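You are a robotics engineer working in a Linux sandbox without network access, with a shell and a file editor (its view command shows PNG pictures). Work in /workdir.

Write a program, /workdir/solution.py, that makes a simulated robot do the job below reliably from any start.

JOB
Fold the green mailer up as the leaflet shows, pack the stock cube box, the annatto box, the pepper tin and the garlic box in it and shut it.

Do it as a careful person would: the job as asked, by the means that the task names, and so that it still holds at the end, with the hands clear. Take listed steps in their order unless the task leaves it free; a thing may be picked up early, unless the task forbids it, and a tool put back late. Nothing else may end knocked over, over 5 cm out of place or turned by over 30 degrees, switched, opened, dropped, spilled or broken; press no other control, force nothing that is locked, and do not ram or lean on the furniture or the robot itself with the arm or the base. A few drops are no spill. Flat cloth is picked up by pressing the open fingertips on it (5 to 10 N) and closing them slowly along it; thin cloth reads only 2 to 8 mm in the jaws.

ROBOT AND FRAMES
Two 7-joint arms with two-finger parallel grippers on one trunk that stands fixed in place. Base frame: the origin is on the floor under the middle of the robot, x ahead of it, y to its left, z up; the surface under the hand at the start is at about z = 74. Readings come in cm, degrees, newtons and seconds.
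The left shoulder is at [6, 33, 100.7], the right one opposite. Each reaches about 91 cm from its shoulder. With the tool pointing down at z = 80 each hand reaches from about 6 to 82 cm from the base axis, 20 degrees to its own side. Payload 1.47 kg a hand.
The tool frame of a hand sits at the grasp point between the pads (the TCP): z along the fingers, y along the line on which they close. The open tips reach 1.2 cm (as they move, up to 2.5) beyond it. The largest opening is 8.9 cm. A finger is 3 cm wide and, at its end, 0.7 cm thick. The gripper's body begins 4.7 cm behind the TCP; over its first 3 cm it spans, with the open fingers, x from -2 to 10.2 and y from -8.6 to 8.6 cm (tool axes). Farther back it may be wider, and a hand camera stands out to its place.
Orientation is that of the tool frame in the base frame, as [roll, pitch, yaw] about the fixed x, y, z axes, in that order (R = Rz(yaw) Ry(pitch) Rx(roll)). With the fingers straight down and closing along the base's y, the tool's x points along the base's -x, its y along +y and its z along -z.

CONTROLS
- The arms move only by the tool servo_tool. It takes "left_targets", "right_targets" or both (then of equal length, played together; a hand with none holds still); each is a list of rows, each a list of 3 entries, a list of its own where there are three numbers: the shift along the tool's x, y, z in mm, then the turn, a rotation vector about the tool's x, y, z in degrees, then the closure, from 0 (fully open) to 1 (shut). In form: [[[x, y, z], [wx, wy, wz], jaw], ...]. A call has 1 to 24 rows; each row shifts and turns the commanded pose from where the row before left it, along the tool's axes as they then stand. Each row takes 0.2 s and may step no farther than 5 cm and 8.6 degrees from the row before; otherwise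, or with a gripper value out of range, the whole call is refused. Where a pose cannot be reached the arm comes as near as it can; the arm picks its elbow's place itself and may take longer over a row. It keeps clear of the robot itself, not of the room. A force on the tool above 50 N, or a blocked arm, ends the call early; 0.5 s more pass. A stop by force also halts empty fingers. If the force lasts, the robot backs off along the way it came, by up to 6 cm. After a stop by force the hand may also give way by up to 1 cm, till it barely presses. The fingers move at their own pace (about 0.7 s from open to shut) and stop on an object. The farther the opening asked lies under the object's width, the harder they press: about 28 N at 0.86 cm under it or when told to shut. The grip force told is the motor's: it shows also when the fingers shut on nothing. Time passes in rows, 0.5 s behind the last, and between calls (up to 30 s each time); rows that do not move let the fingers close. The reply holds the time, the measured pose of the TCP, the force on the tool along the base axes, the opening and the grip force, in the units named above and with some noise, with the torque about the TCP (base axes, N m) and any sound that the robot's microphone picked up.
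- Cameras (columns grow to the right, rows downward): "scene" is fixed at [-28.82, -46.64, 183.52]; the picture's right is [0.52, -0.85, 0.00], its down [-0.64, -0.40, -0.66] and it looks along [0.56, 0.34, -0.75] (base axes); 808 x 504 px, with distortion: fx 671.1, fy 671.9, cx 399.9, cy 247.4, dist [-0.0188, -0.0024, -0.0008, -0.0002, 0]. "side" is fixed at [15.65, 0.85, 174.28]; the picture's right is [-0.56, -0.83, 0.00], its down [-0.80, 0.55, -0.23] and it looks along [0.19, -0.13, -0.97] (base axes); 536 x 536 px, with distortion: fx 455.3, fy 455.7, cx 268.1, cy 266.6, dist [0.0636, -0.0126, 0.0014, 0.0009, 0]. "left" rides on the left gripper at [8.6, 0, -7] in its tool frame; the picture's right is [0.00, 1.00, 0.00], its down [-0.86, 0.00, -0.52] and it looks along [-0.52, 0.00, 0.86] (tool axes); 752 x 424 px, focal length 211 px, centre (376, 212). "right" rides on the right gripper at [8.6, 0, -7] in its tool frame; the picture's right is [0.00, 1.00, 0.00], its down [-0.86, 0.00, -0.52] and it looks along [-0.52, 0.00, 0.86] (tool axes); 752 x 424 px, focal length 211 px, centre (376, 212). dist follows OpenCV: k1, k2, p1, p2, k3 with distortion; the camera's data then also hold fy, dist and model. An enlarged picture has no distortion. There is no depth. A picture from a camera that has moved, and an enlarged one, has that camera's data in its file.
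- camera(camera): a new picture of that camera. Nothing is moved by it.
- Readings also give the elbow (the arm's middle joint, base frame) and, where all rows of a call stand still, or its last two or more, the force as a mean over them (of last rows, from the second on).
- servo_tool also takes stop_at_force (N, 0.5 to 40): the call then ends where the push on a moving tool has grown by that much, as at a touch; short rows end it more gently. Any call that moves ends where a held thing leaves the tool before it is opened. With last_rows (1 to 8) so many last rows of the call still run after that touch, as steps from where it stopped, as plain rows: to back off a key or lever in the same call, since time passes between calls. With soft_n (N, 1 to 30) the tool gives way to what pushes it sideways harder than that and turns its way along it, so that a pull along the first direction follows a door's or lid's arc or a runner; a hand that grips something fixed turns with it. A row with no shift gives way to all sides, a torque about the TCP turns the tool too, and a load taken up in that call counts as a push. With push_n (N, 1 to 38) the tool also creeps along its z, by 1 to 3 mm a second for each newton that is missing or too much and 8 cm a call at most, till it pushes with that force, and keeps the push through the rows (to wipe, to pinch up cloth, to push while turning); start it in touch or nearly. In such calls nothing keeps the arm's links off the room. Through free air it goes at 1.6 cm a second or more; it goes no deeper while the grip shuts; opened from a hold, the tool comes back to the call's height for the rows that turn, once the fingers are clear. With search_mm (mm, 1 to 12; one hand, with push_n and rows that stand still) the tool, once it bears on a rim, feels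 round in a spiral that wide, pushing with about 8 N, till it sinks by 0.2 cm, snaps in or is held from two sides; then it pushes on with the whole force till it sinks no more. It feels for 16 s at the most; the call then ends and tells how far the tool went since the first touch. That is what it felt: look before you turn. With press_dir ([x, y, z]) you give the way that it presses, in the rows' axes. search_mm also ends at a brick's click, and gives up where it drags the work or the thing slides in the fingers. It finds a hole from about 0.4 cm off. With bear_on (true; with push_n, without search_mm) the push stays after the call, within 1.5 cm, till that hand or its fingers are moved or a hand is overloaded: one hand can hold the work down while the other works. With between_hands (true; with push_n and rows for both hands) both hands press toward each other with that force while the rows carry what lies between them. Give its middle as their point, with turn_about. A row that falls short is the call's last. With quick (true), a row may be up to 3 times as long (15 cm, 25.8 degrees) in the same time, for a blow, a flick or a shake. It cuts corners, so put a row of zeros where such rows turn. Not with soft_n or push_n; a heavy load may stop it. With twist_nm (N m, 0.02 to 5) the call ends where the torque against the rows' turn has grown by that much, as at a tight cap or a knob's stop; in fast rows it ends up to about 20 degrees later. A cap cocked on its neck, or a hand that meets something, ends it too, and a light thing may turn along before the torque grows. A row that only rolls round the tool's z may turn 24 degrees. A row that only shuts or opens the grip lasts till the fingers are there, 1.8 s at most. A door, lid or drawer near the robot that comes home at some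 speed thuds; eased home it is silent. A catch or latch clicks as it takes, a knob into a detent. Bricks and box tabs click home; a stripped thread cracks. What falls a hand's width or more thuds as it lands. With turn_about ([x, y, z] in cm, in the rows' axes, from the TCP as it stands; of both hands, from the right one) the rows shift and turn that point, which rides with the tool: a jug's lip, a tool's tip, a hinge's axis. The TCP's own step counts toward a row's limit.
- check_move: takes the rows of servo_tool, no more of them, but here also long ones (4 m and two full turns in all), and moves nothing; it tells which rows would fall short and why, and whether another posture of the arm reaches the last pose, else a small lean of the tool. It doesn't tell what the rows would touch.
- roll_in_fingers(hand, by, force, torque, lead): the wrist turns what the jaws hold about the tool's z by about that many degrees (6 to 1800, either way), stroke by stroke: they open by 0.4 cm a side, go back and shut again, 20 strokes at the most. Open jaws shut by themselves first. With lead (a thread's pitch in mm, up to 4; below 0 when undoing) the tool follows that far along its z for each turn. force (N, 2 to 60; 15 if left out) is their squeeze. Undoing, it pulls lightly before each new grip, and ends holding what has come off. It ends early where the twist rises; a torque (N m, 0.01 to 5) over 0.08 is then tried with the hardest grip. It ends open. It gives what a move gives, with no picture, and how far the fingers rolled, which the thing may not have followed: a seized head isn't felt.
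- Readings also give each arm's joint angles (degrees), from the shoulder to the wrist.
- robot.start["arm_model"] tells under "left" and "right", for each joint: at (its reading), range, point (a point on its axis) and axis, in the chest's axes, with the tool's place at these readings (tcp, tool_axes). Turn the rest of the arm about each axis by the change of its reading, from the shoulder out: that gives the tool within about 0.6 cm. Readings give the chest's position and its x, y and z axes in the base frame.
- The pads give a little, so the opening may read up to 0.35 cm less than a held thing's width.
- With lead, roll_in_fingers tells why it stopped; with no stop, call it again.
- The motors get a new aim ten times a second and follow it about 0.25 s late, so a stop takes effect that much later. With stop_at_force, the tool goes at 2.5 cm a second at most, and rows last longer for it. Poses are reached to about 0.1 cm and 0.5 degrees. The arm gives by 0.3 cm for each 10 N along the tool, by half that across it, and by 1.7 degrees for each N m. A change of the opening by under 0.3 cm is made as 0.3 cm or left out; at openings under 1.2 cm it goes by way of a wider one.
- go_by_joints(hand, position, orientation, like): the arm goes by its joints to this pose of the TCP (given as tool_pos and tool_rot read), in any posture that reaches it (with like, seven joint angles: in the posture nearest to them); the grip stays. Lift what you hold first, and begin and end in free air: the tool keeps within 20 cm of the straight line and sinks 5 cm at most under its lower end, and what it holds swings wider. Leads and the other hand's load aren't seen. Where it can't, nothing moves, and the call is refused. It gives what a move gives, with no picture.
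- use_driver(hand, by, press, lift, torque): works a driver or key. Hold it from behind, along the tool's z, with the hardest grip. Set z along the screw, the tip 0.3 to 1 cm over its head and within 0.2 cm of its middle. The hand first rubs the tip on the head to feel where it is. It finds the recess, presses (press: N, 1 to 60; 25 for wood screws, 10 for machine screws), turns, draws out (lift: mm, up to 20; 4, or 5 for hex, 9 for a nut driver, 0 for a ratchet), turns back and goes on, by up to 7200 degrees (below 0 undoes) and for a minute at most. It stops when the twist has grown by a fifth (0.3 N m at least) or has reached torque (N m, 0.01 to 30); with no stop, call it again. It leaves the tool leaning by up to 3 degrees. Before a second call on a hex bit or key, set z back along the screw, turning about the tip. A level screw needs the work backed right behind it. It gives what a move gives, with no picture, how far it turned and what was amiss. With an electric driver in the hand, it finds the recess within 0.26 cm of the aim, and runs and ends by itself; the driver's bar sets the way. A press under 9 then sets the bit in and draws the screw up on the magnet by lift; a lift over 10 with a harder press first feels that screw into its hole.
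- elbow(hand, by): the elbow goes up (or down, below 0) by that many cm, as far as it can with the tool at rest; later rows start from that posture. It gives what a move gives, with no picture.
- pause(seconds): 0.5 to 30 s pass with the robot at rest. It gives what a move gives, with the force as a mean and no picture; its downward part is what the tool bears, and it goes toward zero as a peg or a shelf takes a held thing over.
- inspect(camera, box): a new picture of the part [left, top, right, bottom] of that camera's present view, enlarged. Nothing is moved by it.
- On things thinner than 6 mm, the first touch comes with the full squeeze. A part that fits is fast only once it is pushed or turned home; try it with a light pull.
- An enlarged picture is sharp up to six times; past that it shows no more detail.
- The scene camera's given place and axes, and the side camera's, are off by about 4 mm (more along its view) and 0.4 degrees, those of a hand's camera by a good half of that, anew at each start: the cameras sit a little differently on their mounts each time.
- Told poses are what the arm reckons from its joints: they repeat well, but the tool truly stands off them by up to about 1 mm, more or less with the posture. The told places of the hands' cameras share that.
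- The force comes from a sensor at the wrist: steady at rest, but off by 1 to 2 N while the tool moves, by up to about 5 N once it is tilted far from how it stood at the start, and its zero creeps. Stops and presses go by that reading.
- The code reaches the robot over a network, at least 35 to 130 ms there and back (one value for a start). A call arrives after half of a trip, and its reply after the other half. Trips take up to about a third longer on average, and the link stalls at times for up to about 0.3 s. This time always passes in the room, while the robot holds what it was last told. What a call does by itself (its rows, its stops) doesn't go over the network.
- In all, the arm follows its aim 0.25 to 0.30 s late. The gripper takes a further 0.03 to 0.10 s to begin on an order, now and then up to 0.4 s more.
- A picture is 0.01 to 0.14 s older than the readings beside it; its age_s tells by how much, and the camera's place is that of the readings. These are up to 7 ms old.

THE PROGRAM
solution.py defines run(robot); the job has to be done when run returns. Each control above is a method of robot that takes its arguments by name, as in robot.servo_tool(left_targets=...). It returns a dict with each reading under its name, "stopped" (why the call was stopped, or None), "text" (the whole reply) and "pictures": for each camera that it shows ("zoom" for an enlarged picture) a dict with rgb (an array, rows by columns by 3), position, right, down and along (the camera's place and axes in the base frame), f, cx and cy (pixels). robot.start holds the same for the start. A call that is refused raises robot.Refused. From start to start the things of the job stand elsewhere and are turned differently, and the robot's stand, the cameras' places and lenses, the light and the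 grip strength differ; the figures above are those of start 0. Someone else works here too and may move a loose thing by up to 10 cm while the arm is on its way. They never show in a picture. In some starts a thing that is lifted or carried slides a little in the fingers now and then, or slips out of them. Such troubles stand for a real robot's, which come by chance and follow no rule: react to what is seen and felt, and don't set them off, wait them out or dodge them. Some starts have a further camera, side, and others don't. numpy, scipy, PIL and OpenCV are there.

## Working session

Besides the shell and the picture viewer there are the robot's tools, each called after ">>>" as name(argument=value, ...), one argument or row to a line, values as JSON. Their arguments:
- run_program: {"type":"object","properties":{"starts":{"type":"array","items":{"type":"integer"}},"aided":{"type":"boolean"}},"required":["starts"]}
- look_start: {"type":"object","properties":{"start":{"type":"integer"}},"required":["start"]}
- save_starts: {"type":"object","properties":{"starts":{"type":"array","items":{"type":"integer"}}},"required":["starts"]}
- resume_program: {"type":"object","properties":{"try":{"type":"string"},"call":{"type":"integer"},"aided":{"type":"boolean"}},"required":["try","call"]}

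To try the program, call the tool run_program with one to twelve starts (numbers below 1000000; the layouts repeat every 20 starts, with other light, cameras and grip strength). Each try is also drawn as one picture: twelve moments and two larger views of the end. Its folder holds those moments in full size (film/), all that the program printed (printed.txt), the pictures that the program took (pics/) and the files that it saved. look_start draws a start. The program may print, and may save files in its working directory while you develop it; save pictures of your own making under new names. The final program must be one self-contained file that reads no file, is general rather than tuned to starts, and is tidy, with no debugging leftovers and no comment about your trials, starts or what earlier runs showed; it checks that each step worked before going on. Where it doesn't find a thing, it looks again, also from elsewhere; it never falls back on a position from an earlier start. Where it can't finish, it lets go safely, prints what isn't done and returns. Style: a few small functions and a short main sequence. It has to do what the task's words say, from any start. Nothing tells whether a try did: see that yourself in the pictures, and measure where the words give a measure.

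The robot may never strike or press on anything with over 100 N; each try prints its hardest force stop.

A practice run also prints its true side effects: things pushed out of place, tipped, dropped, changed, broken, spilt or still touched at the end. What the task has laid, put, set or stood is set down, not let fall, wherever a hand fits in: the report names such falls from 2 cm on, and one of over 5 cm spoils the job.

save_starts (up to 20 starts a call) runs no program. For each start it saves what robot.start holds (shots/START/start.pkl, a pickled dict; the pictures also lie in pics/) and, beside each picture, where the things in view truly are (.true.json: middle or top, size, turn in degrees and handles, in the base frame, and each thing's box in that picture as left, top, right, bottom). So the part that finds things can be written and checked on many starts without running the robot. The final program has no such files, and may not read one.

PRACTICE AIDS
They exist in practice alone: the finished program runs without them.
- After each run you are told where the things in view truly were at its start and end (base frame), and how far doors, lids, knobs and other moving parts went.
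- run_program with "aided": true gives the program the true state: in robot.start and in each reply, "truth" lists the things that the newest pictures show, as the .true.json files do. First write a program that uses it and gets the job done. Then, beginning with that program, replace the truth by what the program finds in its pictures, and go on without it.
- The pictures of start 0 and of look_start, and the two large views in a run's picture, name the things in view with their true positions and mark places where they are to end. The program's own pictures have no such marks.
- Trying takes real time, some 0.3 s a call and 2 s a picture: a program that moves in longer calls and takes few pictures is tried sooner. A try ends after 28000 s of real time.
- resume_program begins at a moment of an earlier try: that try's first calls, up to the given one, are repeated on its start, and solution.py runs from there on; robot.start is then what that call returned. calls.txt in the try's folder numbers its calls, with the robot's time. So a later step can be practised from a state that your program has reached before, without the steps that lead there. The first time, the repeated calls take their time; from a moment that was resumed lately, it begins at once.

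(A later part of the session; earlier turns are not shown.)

```bash
cd /workdir && ls my runs | head -150 && wc -l my/p*.py
```

```text
my:
blank.png
brief.sh
col.py
draw.py
e1.py
e10.py
e11.py
e12.py
e13.py
e2.py
e3.py
e4.py
e5.py
e6.py
e7.py
e8.py
e9.py
ed.py
ev.py
fit0.py
from.sh
grip.py
ik.pkl
kin.py
lay.py
lib0.py
log.sh
m.png
m1.py
m1_055.py
m2.py
m3.py
mk.sh
mock.py
mont.py
p15_card.py
p1_rig.py
p1_rig_055.py
p2_see.py
p2_truth.py
p2_truth_055.py
p3_fold.py
p3_fold_055.py
p4_pack.py
p5_main.py
p9_dev.py
rect.py
scenes0.png
scenes1.png
sol_060.py
t.py
t2.py

runs:
002_start3
003_start3
004_start3
005_start3
006_start3
007_start3
008_start3
009_start3
010_start3
011_start3
012_start3
013_start3
014_start3
015_start15
016_start15
017_start15
018_start15
019_start3
020_start3
021_start3
022_start3
023_start3
024_start3
025_start3
026_start3
027_start3
028_start15
029_start15
030_start15
031_start0
032_start0
033_start0
034_start0
035_start0
036_start0
037_start0
038_start0
039_start0
040_start0
041_start0
042_start0
043_start0
044_start0
045_start0
046_start0
047_start0
048_start0
049_start0
050_start0
051_start0
052_start0
053_start0
054_start0
055_start0
056_start17
056_start19
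057_start0
057_start17
058_start0
059_start17
059_start9
060_start11
060_start12
060_start14
061_start11
061_start14
061_start4
062_start14
062_start4
   56 my/p15_card.py
  204 my/p1_rig.py
  169 my/p1_rig_055.py
  232 my/p2_see.py
   53 my/p2_truth.py
   53 my/p2_truth_055.py
  390 my/p3_fold.py
  341 my/p3_fold_055.py
  169 my/p4_pack.py
   56 my/p5_main.py
   89 my/p9_dev.py
 1812 total
```

```bash
cd /workdir && cat my/p1_rig.py my/p15_card.py
```

```text
"""Fold the green mailer, pack the four seasonings in it and shut it.

Lengths are in cm, angles in degrees, forces in newtons. The mailer's frame lies on the table under the
middle of its floor: u points to the lid, v to the left, h up.
"""
import re

import cv2
import numpy as np
from scipy.spatial.distance import cdist
from scipy.spatial.transform import Rotation

U, V, UP = np.eye(3)
LEFT, RIGHT = 1, -1
NAME = {LEFT: "left", RIGHT: "right"}
STAY = (None, None, None)
HALF = 0.15  # half of the card's thickness
SPAN = 8.88  # the largest opening of the jaws
TABLE = 74
ALOFT = TABLE + 29  # the hands clear the standing lid at this height


class Failed(Exception):
    """A step did not work, but may be tried again."""


class Stuck(Exception):
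    """The job cannot go on."""


def turn(axis, angle):
    return Rotation.from_rotvec(np.asarray(axis) * angle, degrees=True).as_matrix()


def wrap(angle, period=360):
    return (angle + period / 2) % period - period / 2


def heading(vector):
    return np.degrees(np.arctan2(vector[1], vector[0]))


def tool(camera, lean_u=0, lean_v=0):
    """Axes of a tool that points down, by the heading of its camera and the lean of its top."""
    return turn(U, -lean_v) @ turn(V, lean_u) @ turn(UP, camera) @ np.diag([1.0, -1, -1])


def tip(width=0, finger=0):
    """The end of the fingers in the tool's frame: their middle, or the pad of finger +1 or -1."""
    reach = np.interp(width, [0, 1.3, 2.7, 4.4, 5.8, 7.1, 8, SPAN], [2.47, 2.54, 2.53, 2.38, 2.16, 1.85, 1.57, 1.22])
    return np.array([0, finger * width / 2, reach])


def moved(pose, by):
    return pose[0] + by, *pose[1:]


def drawn_back(pose, by):
    return moved(pose, -by * pose[1][:, 2])


def aloft(pose):
    return moved(pose, max(ALOFT - pose[0][2], 0) * UP)


def between(start, end, step):
    """Poses (position, axes, opening) that lead from one pose to another, a row apart."""
    spin = Rotation.from_matrix(start[1].T @ end[1]).as_rotvec(degrees=True)
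    rows = int(max(np.linalg.norm(end[0] - start[0]) / step, np.linalg.norm(spin) / 8)) + 1
    return [(start[0] + (end[0] - start[0]) * t, start[1] @ turn(spin, t), start[2] + (end[2] - start[2]) * t)
            for t in np.linspace(0, 1, rows + 1)[1:]]


class Arms:
    """Moves the hands through poses in the base frame, and keeps track of what they were last told."""

    def __init__(self, robot):
        self.robot, self.reply, self.clicks = robot, robot.start, 0
        chest = np.array(robot.start["chest position"])
        self.shoulder = {s: chest + robot.start["arm_model"][NAME[s]]["point"][0] for s in NAME}
        self.aim = {s: (*self.pose(s), float(self.read(s, "gripper_width"))) for s in NAME}
        self.zero = {s: np.zeros(3) for s in NAME}
        self.holds = {}  # the way in which a hand holds the mailer

    def read(self, side, what):
        return np.array(self.reply[f"{NAME[side]}_{what}"])

    def pose(self, side):
        axes = Rotation.from_euler("xyz", self.read(side, "tool_rot"), degrees=True).as_matrix()
        return self.read(side, "tool_pos"), axes

    def sync(self):
        self.aim = {s: (*self.pose(s), self.aim[s][2]) for s in NAME}

    def rows(self, side, poses):
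        return [[(a[1].T @ (b[0] - a[0]) * 10).tolist(),
                 Rotation.from_matrix(a[1].T @ b[1]).as_rotvec(degrees=True).tolist(),
                 float(np.clip(1 - b[2] / SPAN, 0, 1))] for a, b in zip([self.aim[side]] + poses, poses)]

    def play(self, paths, step=4.5, **options):
        """Runs each hand through its poses; None keeps a part of a pose. False if a touch ended the move."""
        poses = {}
        for side, path in paths.items():
            poses[side], last = [], self.aim[side]
            for pose in path:
                pose = tuple(old if new is None else new for old, new in zip(last, pose))
                poses[side] += between(last, pose, step)
                last = pose
        count = max(map(len, poses.values()))
        poses = {s: p + p[-1:] * (count - len(p)) for s, p in poses.items()}
        for first in range(0, count, 24):
            part = {s: p[first:first + 24] for s, p in poses.items()}
            self.reply = self.robot.servo_tool(**{f"{NAME[s]}_targets": self.rows(s, part[s]) for s in part}, **options)
            self.aim.update({s: p[-1] for s, p in part.items()})
            self.clicks += self.reply["text"].count("click")
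            stopped = self.reply["stopped"]
            if stopped:
                wanted = self.aim
                self.sync()
                if "held thing" in stopped:
                    done = first + int((re.findall(r"row (\d+)", stopped) or [1])[0]) - 1
                    return self.play({s: poses[s][done:] if s in poses else [wanted[s]] for s in NAME}, **options)
                if "as was asked" in stopped:
                    return False
                raise Failed(stopped)
            for side in part:
                if f"{NAME[side]} hand out of reach" in self.reply["text"]:
                    self.catch_up(side)
        return True

    def catch_up(self, side):
        """Brings a hand that fell short on its way to where it should have ended, if need be with another elbow."""
        goal = self.aim[side]
        for by in (0, -3, 6):
            print('  SHORT',by,re.search(r".*out of reach.*", self.reply["text"])[0][55:200],self.read(side,'joint angles').round())#DEV
            if by:
                self.reply = self.robot.elbow(hand=NAME[side], by=by)
            self.aim[side] = (*self.pose(side), goal[2])
            rows = self.rows(side, between(self.aim[side], goal, 1))
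            self.reply = self.robot.servo_tool(**{f"{NAME[side]}_targets": rows[:24]})
            if "out of reach" not in self.reply["text"] and len(rows) <= 24:
                self.aim[side] = goal
                return
        self.aim[side] = (*self.pose(side), goal[2])
        if np.linalg.norm(goal[0] - self.aim[side][0]) > 0.6:
            raise Failed(f"the {NAME[side]} hand cannot reach")

    def go(self, side, *path, **options):
        return self.play({side: path}, **options)

    def shift(self, side, by, width=None, rest=0, **options):
        return self.go(side, (self.aim[side][0] + by, None, width), *[STAY] * rest, **options)

    def rise(self, side):
        now = self.aim[side]
        if now[0][2] < ALOFT - 1:
            self.go(side, moved(now, min(7, ALOFT - now[0][2]) * UP), self.handy(side, aloft(now)))

    def fly(self, side, goal, aside=0):
        """Goes over everything to a pose, and down to it with care; the first part of the way down may lie aside."""
        self.swing(side, aloft(moved(goal, aside)))
        above = moved(goal, min(7, self.aim[side][0][2] - goal[0][2]) * UP)
        self.go(side, (None, None, goal[2]), moved(above, aside), above)
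        if not self.go(side, goal, step=0.5, stop_at_force=7):
            raise Failed("the hand met something on its way down")
        self.go(side, STAY, STAY)
        self.zero[side] = self.read(side, "contact_force")

    def excess(self, side, force):
        """By how much the force on the hand, since its last flight, is over the one given."""
        return self.read(side, "contact_force") - self.zero[side] - force

    def bear(self, side, force, tries=4):
        """Moves a hand that touches something until it feels the given force."""
        for _ in range(tries):
            excess = self.excess(side, force)
            if np.linalg.norm(excess) < 0.14 * np.linalg.norm(force):
                break
            self.shift(side, excess * [0.045, 0.045, 0.035], rest=2, step=0.3)

    def wait(self, seconds):
        self.reply = self.robot.pause(seconds=seconds)

    def wrist(self, side, pose):
        """The level way from the shoulder to the wrist."""
        return (pose[0] - 24 * pose[1][:, 2] - self.shoulder[side]) * [1, 1, 0]

    def handy(self, side, pose):
        way = self.wrist(side, pose)
        return moved(pose, way * (np.clip(1, *np.divide([26, 62], np.linalg.norm(way))) - 1))

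    def swing(self, side, goal):
        """Goes by the joints to a pose, or as near as is handy. This leaves the elbow up and the wrist unwound."""
        self.rise(side)
        goal = self.handy(side, goal)
        bearing = heading(self.wrist(side, goal))
        twist = wrap(side * (heading(goal[1][:, 0]) - bearing))
        like = [-side * bearing, -10, 0, 120, 0, 70, -170 if side == LEFT and twist > 158 else twist]
        self.reply = self.robot.go_by_joints(
            hand=NAME[side], position=goal[0].tolist(), like=[float(q) for q in like],
            orientation=Rotation.from_matrix(goal[1]).as_euler("xyz", degrees=True).tolist())
        self.aim[side] = (*self.pose(side), self.aim[side][2])


class Crease:
    """A crease in the mailer's frame: a point on it, the way its flap runs when flat, and the way it folds."""

    def __init__(self, point, flat, fold=UP):
        self.point, self.flat, self.fold = np.array(point, float), flat, fold
        self.axis = np.cross(flat, fold)

    def along(self, angle):
        return turn(self.axis, angle) @ self.flat

    def at(self, angle, radius, behind=0):
        return self.point + radius * self.along(angle) - behind * self.along(angle + 90)


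def die_cut():
    """The flat blank: each panel's parent, crease and outline."""
    def panel(parent, way, outline, mirror=None):
        outline = np.array(outline, float)
        if mirror:
            outline = np.r_[outline, outline[::-1] * mirror]
        outline = np.c_[outline, np.full(len(outline), HALF)]
        return parent, Crease(outline[0], way), outline

    panels = {
        "floor": panel(None, U, [(-5.4, 9.33), (5.4, 9.33)], (1, -1)),
        "front": panel("floor", -U, [(-5.4, 9), (-11.17, 9), (-11.17, 1.05), (-10.4, 0.72), (-10.12, 0.1)], (1, -1)),
        "back": panel("floor", U, [(5.4, 9), (11.21, 9)], (1, -1)),
        "lid": panel("back", U, [(11.21, 8.21), (21.66, 8.21)], (1, -1)),
        "tuck": panel("lid", U, [(21.66, 7.7), (24.45, 7.7), (25.6, 7.4), (26.45, 6.55), (26.75, 5.4)], (1, -1))}
    for side in NAME:
        def beside(parent, outline, mirror=None, end=1):
            return panel(parent, side * V, np.array(outline) * [end, side], mirror)

        for wall, end in (("front", -1), ("back", 1)):
            panels[f"{wall} ear", side] = beside(wall, [(5.7, 9), (5.7, 13.6), (6.05, 13.95), (9.4, 13.95),
                                                        (10.8, 11.5), (10.95, 9)], end=end)
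        panels["outer", side] = beside("floor", [(5.52, 9.33), (5.52, 15.12)], (-1, 1))
        panels["top", side] = beside(("outer", side), [(5.13, 15.12), (5.13, 15.83)], (-1, 1))
        panels["inner", side] = beside(("top", side), [(5.1, 15.83), (4.8, 21.37)], (-1, 1))
        panels["wing", side] = beside("lid", [(11.45, 8.21), (12.1, 9.9), (13.8, 11.8), (15.85, 13.05),
                                              (19.2, 13.05), (20.9, 8.21)])
    return panels


PANELS = die_cut()


def folded(angles):
    """The rotation and shift that take each panel from the flat blank to its place."""
    frames = {None: (np.eye(3), np.zeros(3))}
    for name, (parent, crease, _) in PANELS.items():
        spin, (axes, shift) = turn(crease.axis, angles.get(name, 0)), frames[parent]
        frames[name] = axes @ spin, shift + axes @ (crease.point - spin @ crease.point)
    return frames
```

```bash
cd /workdir && cat my/p2_see.py
```

```text
def rim(outline, spacing):
    """Points along a flat outline, and the outward direction at each."""
    points, ways = [], []
    for a, b in zip(outline, np.roll(outline, -1, 0)):
        length = np.linalg.norm(b - a)
        way, count = np.cross(b - a, UP) / length, round(length / spacing)
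        points += [a + (b - a) * (k + 0.5) / count for k in range(count)]
        ways += [way * np.sign(way @ (a - outline.mean(0)))] * count
    return np.array(points), np.array(ways)


RIMS = {name: rim(outline, 0.8) for name, (_, _, outline) in PANELS.items()}
PLACE = {"x": 3, "y": 3, "heading": 10}  # how far a fit may expect each to be off


class Mailer:
    """What is known of the mailer: its place, the angles of its creases and the errors of the cameras' mounts."""

    def __init__(self):
        self.state = dict.fromkeys([*PLACE, *PANELS], 0.0)
        self.loose = ["back", "front", "lid"]  # the panels that any step may move
        self.hoped = {}  # the angles that the present step aims at
        self.home = None  # where the blank lay

    @property
    def place(self):
        return np.array([self.state["x"], self.state["y"], TABLE])

    @property
    def axes(self):
        return turn(UP, self.state["heading"])

    def pose(self, point, axes, width=0, at=None):
        """The hand's pose in the base frame, with its tip or another of its points at a point of the mailer."""
        axes = self.axes @ axes
        return self.place + self.axes @ point - axes @ (tip(width) if at is None else at), axes, width

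    def settle(self, angles):
        self.state.update(angles)
        self.loose = [name for name in self.loose if name not in angles]


class View:
    """A picture, with how green each pixel is, how well lit, and how much redder and yellower than the table."""

    def __init__(self, camera, picture):
        self.camera, self.picture = camera, picture
        self.rgb = cv2.GaussianBlur(picture["rgb"].astype(np.float32), (0, 0), 0.7)
        red, green, blue = cv2.split(self.rgb)
        self.excess = np.minimum(green - red, 1.5 * (green - blue))
        ratio = self.excess / (green + 10)
        self.green = np.clip(1.6 * ratio / np.median(np.r_[ratio[ratio > 0.13], 0.3]) - 0.2, 0, 1)
        self.lit = np.clip(self.rgb.max(2) / 15 - 2.5, 0, 1)
        tint = -np.diff(np.log(self.rgb + 15), axis=2)
        grey = (np.abs(tint) < 0.13).all(2) & (green > 80)
        self.tint = tint - np.median(np.r_[tint[grey], [[0, 0]]], axis=0)

    def lens(self, state):
        error = np.array([state.get((self.camera, k), 0) for k in range(6)])
        axes = np.array([self.picture[way] for way in ("right", "down", "along")]).T
        return self.picture["position"] + axes @ error[:3], axes @ turn(error[3:], 1)

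    def pixels(self, points, state):
        place, axes = self.lens(state)
        rays = (points - place) @ axes
        middle = [self.picture["cx"] - 0.5, self.picture["cy"] - 0.5]
        return self.picture["f"] * rays[..., :2] / np.maximum(rays[..., 2:], 0.1) + middle


def sample(image, pixels):
    return cv2.remap(image, pixels.astype(np.float32), None, cv2.INTER_LINEAR, borderMode=cv2.BORDER_REPLICATE)


def edges(state, view, with_sight=True):
    """Where the rims of the faces turned to a camera lie in its picture, their outward ways, and which are in sight."""
    frames, spin, place = folded(state), turn(UP, state["heading"]), np.array([state["x"], state["y"], TABLE])
    eye = (view.lens(state)[0] - place) @ spin
    points, ways, sight = [], [], []
    for name, (flat, out) in RIMS.items():
        (axes, shift), crease = frames[name], PANELS[name][1]
        facing = np.sign((eye - shift) @ axes[:, 2] - HALF)
        points.append((flat + facing * HALF * UP) @ axes.T + shift)
        ways.append(out @ axes.T)
        sight.append(((flat - crease.point) @ crease.flat > 0.01) | (state[name] > 30))
    points, ways, sight = map(np.concatenate, (points, ways, sight))
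    pixels = view.pixels(points @ spin.T + place, state)
    if not with_sight:
        return pixels
    normals = np.concatenate([[frames[name][0][:, 2]] * len(RIMS[name][0]) for name in RIMS])
    out, along = (view.pixels((points + 0.05 * way) @ spin.T + place, state) - pixels
                  for way in (ways, np.cross(ways, normals)))
    across = along[:, ::-1] * [1, -1] / (np.linalg.norm(along, axis=1, keepdims=True) + 1e-9)
    for name, (_, _, outline) in PANELS.items():
        axes, shift = frames[name]
        start, ends = (eye - shift) @ axes - HALF * UP, (points - shift) @ axes - HALF * UP
        through = start + (ends - start) * (start[2] / (start[2] - ends[:, 2:] + 1e-9))
        inside = ((through > outline.min(0)) & (through < outline.max(0)))[:, :2].all(1)
        sight &= ~(inside & (start[2] * ends[:, 2] < 0))
    sight &= ((pixels > 0) & (pixels < view.green.shape[::-1])).all(1)
    return pixels, across * np.sign((across * out).sum(1, keepdims=True)), sight


def match(state, view, reach):
    """For each point of the rims: how far out the green ends in a picture, how clearly, and whether it is missing."""
    pixels, out, sight = edges(state, view)
    offsets = np.arange(-reach - 2, reach + 2.1, 0.5)
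    lines = pixels[:, None] + offsets[:, None] * out[:, None]
    green, excess = sample(view.green, lines), np.maximum(sample(view.excess, lines), 0)
    drop = (green[:, 1:-7] - green[:, 7:-1]) * (1 - (offsets[4:-4] / (reach + 1)) ** 2)
    best = drop.argmax(1)[:, None] + np.arange(1, 7)
    slope = np.take_along_axis(np.maximum(excess[:, :-1] - excess[:, 1:], 1e-6), best, 1) ** 2
    offset = ((offsets[best] + 0.25) * slope).sum(1) / slope.sum(1)
    found, clear = pixels + offset[:, None] * out, np.clip(drop.max(1) - 0.25, 0, 1) * sight
    seen = np.flatnonzero(clear)
    rivals = (cdist(found[seen], found[seen]) < 4) & (out[seen] @ out[seen].T > 0.7)
    claim = np.exp(-2 * np.abs(offset[seen]))
    clear[seen] *= claim / (rivals @ claim)  # rims that meet the same edge share it
    missing = (1 - green.max(1)) * sample(view.lit, lines).mean(1)
    return found, out, clear, missing * sight


def merit(state, views, reach=3):
    return sum(clear.sum() - 0.5 * missing.sum() for *_, clear, missing in (match(state, v, reach) for v in views))


def refine(state, views, spreads):
    """Fits the named values to the edges in the pictures by robust least squares."""
    first, spread = np.array([state.get(key, 0) for key in spreads]), np.array(list(spreads.values()))
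    values = first.astype(float)
    for reach in (6, 4, 3, 2, 2):
        state = {**state, **dict(zip(spreads, values))}
        rows, misses = [np.diag(1 / spread)], [(first - values) / spread]
        for view in views:
            found, out, clear, _ = match(state, view, reach)
            pixels = edges(state, view, False)
            miss = ((found - pixels) * out).sum(1)
            weight = clear / np.hypot(1, 3 * miss / reach)
            moves = [edges({**state, key: state[key] + 0.01}, view, False) - pixels for key in spreads]
            rows.append(((moves * out).sum(2) * 100 * weight).T)
            misses.append(miss * weight)
        values += np.linalg.lstsq(np.concatenate(rows), np.concatenate(misses), rcond=None)[0]
    return {**state, **dict(zip(spreads, values))}


def search(state, maps, inside, outside, span, swing, step):
    """The place near a given one where some points fall on a colour and others beside it, and how well they do."""
    grid = np.arange(-span, span + step / 2, step)
    places = np.array([(state["x"] + x, state["y"] + y, TABLE) for x in grid for y in grid])
    pace = np.degrees(step / np.linalg.norm(inside[:, :2], axis=1).mean())
    best = -1, state
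    for angle in state["heading"] + pace * np.arange(-(swing // pace), swing // pace + 1):
        on, off = (np.mean([sample(colour, view.pixels(places[:, None] + points @ turn(UP, angle).T, state)).mean(1)
                            for view, colour in maps], 0) for points in (inside, outside))
        k = np.argmax(on - off)
        if on[k] - off[k] > best[0]:
            best = on[k] - off[k], {**state, "x": places[k, 0], "y": places[k, 1], "heading": wrap(angle)}
    return best


def relocate(state, views, span, swing):
    """Looks for the mailer, folded as it is, round about its last place."""
    frames = folded(state)
    for step in (2, 0.5):
        inside, outside = (np.concatenate([(flat + by * out)[::4] @ frames[name][0].T + frames[name][1]
                                           for name, (flat, out) in RIMS.items()]) for by in (-0.6 * step, 0.6 * step))
        state = search(state, [(view, view.green) for view in views], inside, outside, span, swing, step)[1]
        span, swing = 2, 10
    return state


def survey(state, views, worked, loose):
    """Finds the angles of the panels that were worked on, then the exact place and the angles of the loose ones."""
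    for name in worked:
        angles = np.arange(-5, 93, 2.5) if name in ("back", "lid") else np.arange(-24, 109, 6)
        state = max(({**state, name: angle} for angle in [state[name], *angles]),
                    key=lambda guess: merit(guess, views, 4) - 0.02 * abs(guess[name] - state[name]))
    return refine(state, views, {**PLACE, **dict.fromkeys([*worked, *loose], 4)})


def park(arms, side, place, facing=0):
    """Lifts a hand to its own side of a place, which its camera then sees between the open fingers."""
    place = place + turn(UP, facing) @ [0, 21 * side, 0]
    goal = arms.handy(side, aloft((place, tool(facing + 90 * side), SPAN)))
    if np.abs(arms.aim[side][1] - goal[1]).max() > 0.2 or arms.aim[side][0][2] < ALOFT - 1:
        arms.swing(side, goal)
    arms.go(side, goal, STAY)


def snap(arms, camera):
    return View(camera, arms.robot.camera(camera=camera)["pictures"][camera])


def look(arms, box):
    """Measures the mailer anew with the cameras of the hands that are free."""
    views = []
    for side in sorted(NAME.keys() - arms.holds, key=lambda s: arms.aim[s][0][2]):
        for u in (6 + 3 * side, -8 + 3 * side):
            park(arms, side, box.place + u * box.axes[:, 0], box.state["heading"])
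            views.append(snap(arms, NAME[side]))
    measure(box, views)
    return views


def measure(box, views):
    guesses = [{**box.state, **box.hoped}] + [box.state] * bool(box.hoped)
    guesses += [relocate(guess, views, 12, 40) for guess in guesses]
    box.state = max((survey(guess, views, box.hoped, box.loose) for guess in guesses),
                    key=lambda state: merit(state, views))
    box.hoped = {}


def find_mailer(arms, box):
    """Finds the flat blank, and learns from it how the hand cameras sit on their mounts."""
    for middle in ((42, 12), (50, 25), (50, -10)):
        for side in (LEFT, RIGHT)[::1 if middle[1] > 0 else -1]:
            park(arms, side, np.array([*middle, TABLE]))
        views = [snap(arms, camera) for camera in NAME.values()]
        box.state = refine(relocate({**box.state, "x": 44, "y": middle[1]}, views, 30, 180), views, PLACE)
        if merit(box.state, views) > 50:
            break
    else:
        raise Failed("the mailer was not found")
    for side in NAME:
        for u, v, h, camera in ((6, 8, 16, 90), (16, 17, 22, 20), (-3, 21, 29, 90)):
            arms.swing(side, box.pose([u, v * side, h], tool(camera * side), at=np.zeros(3)))
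            arms.go(side, STAY)
            views.append(snap(arms, NAME[side]))
    mounts = {(camera, k): 0.25 for camera in NAME.values() for k in range(6)}
    box.state = refine(box.state, views, {**PLACE, **mounts})
    box.home = box.place
```

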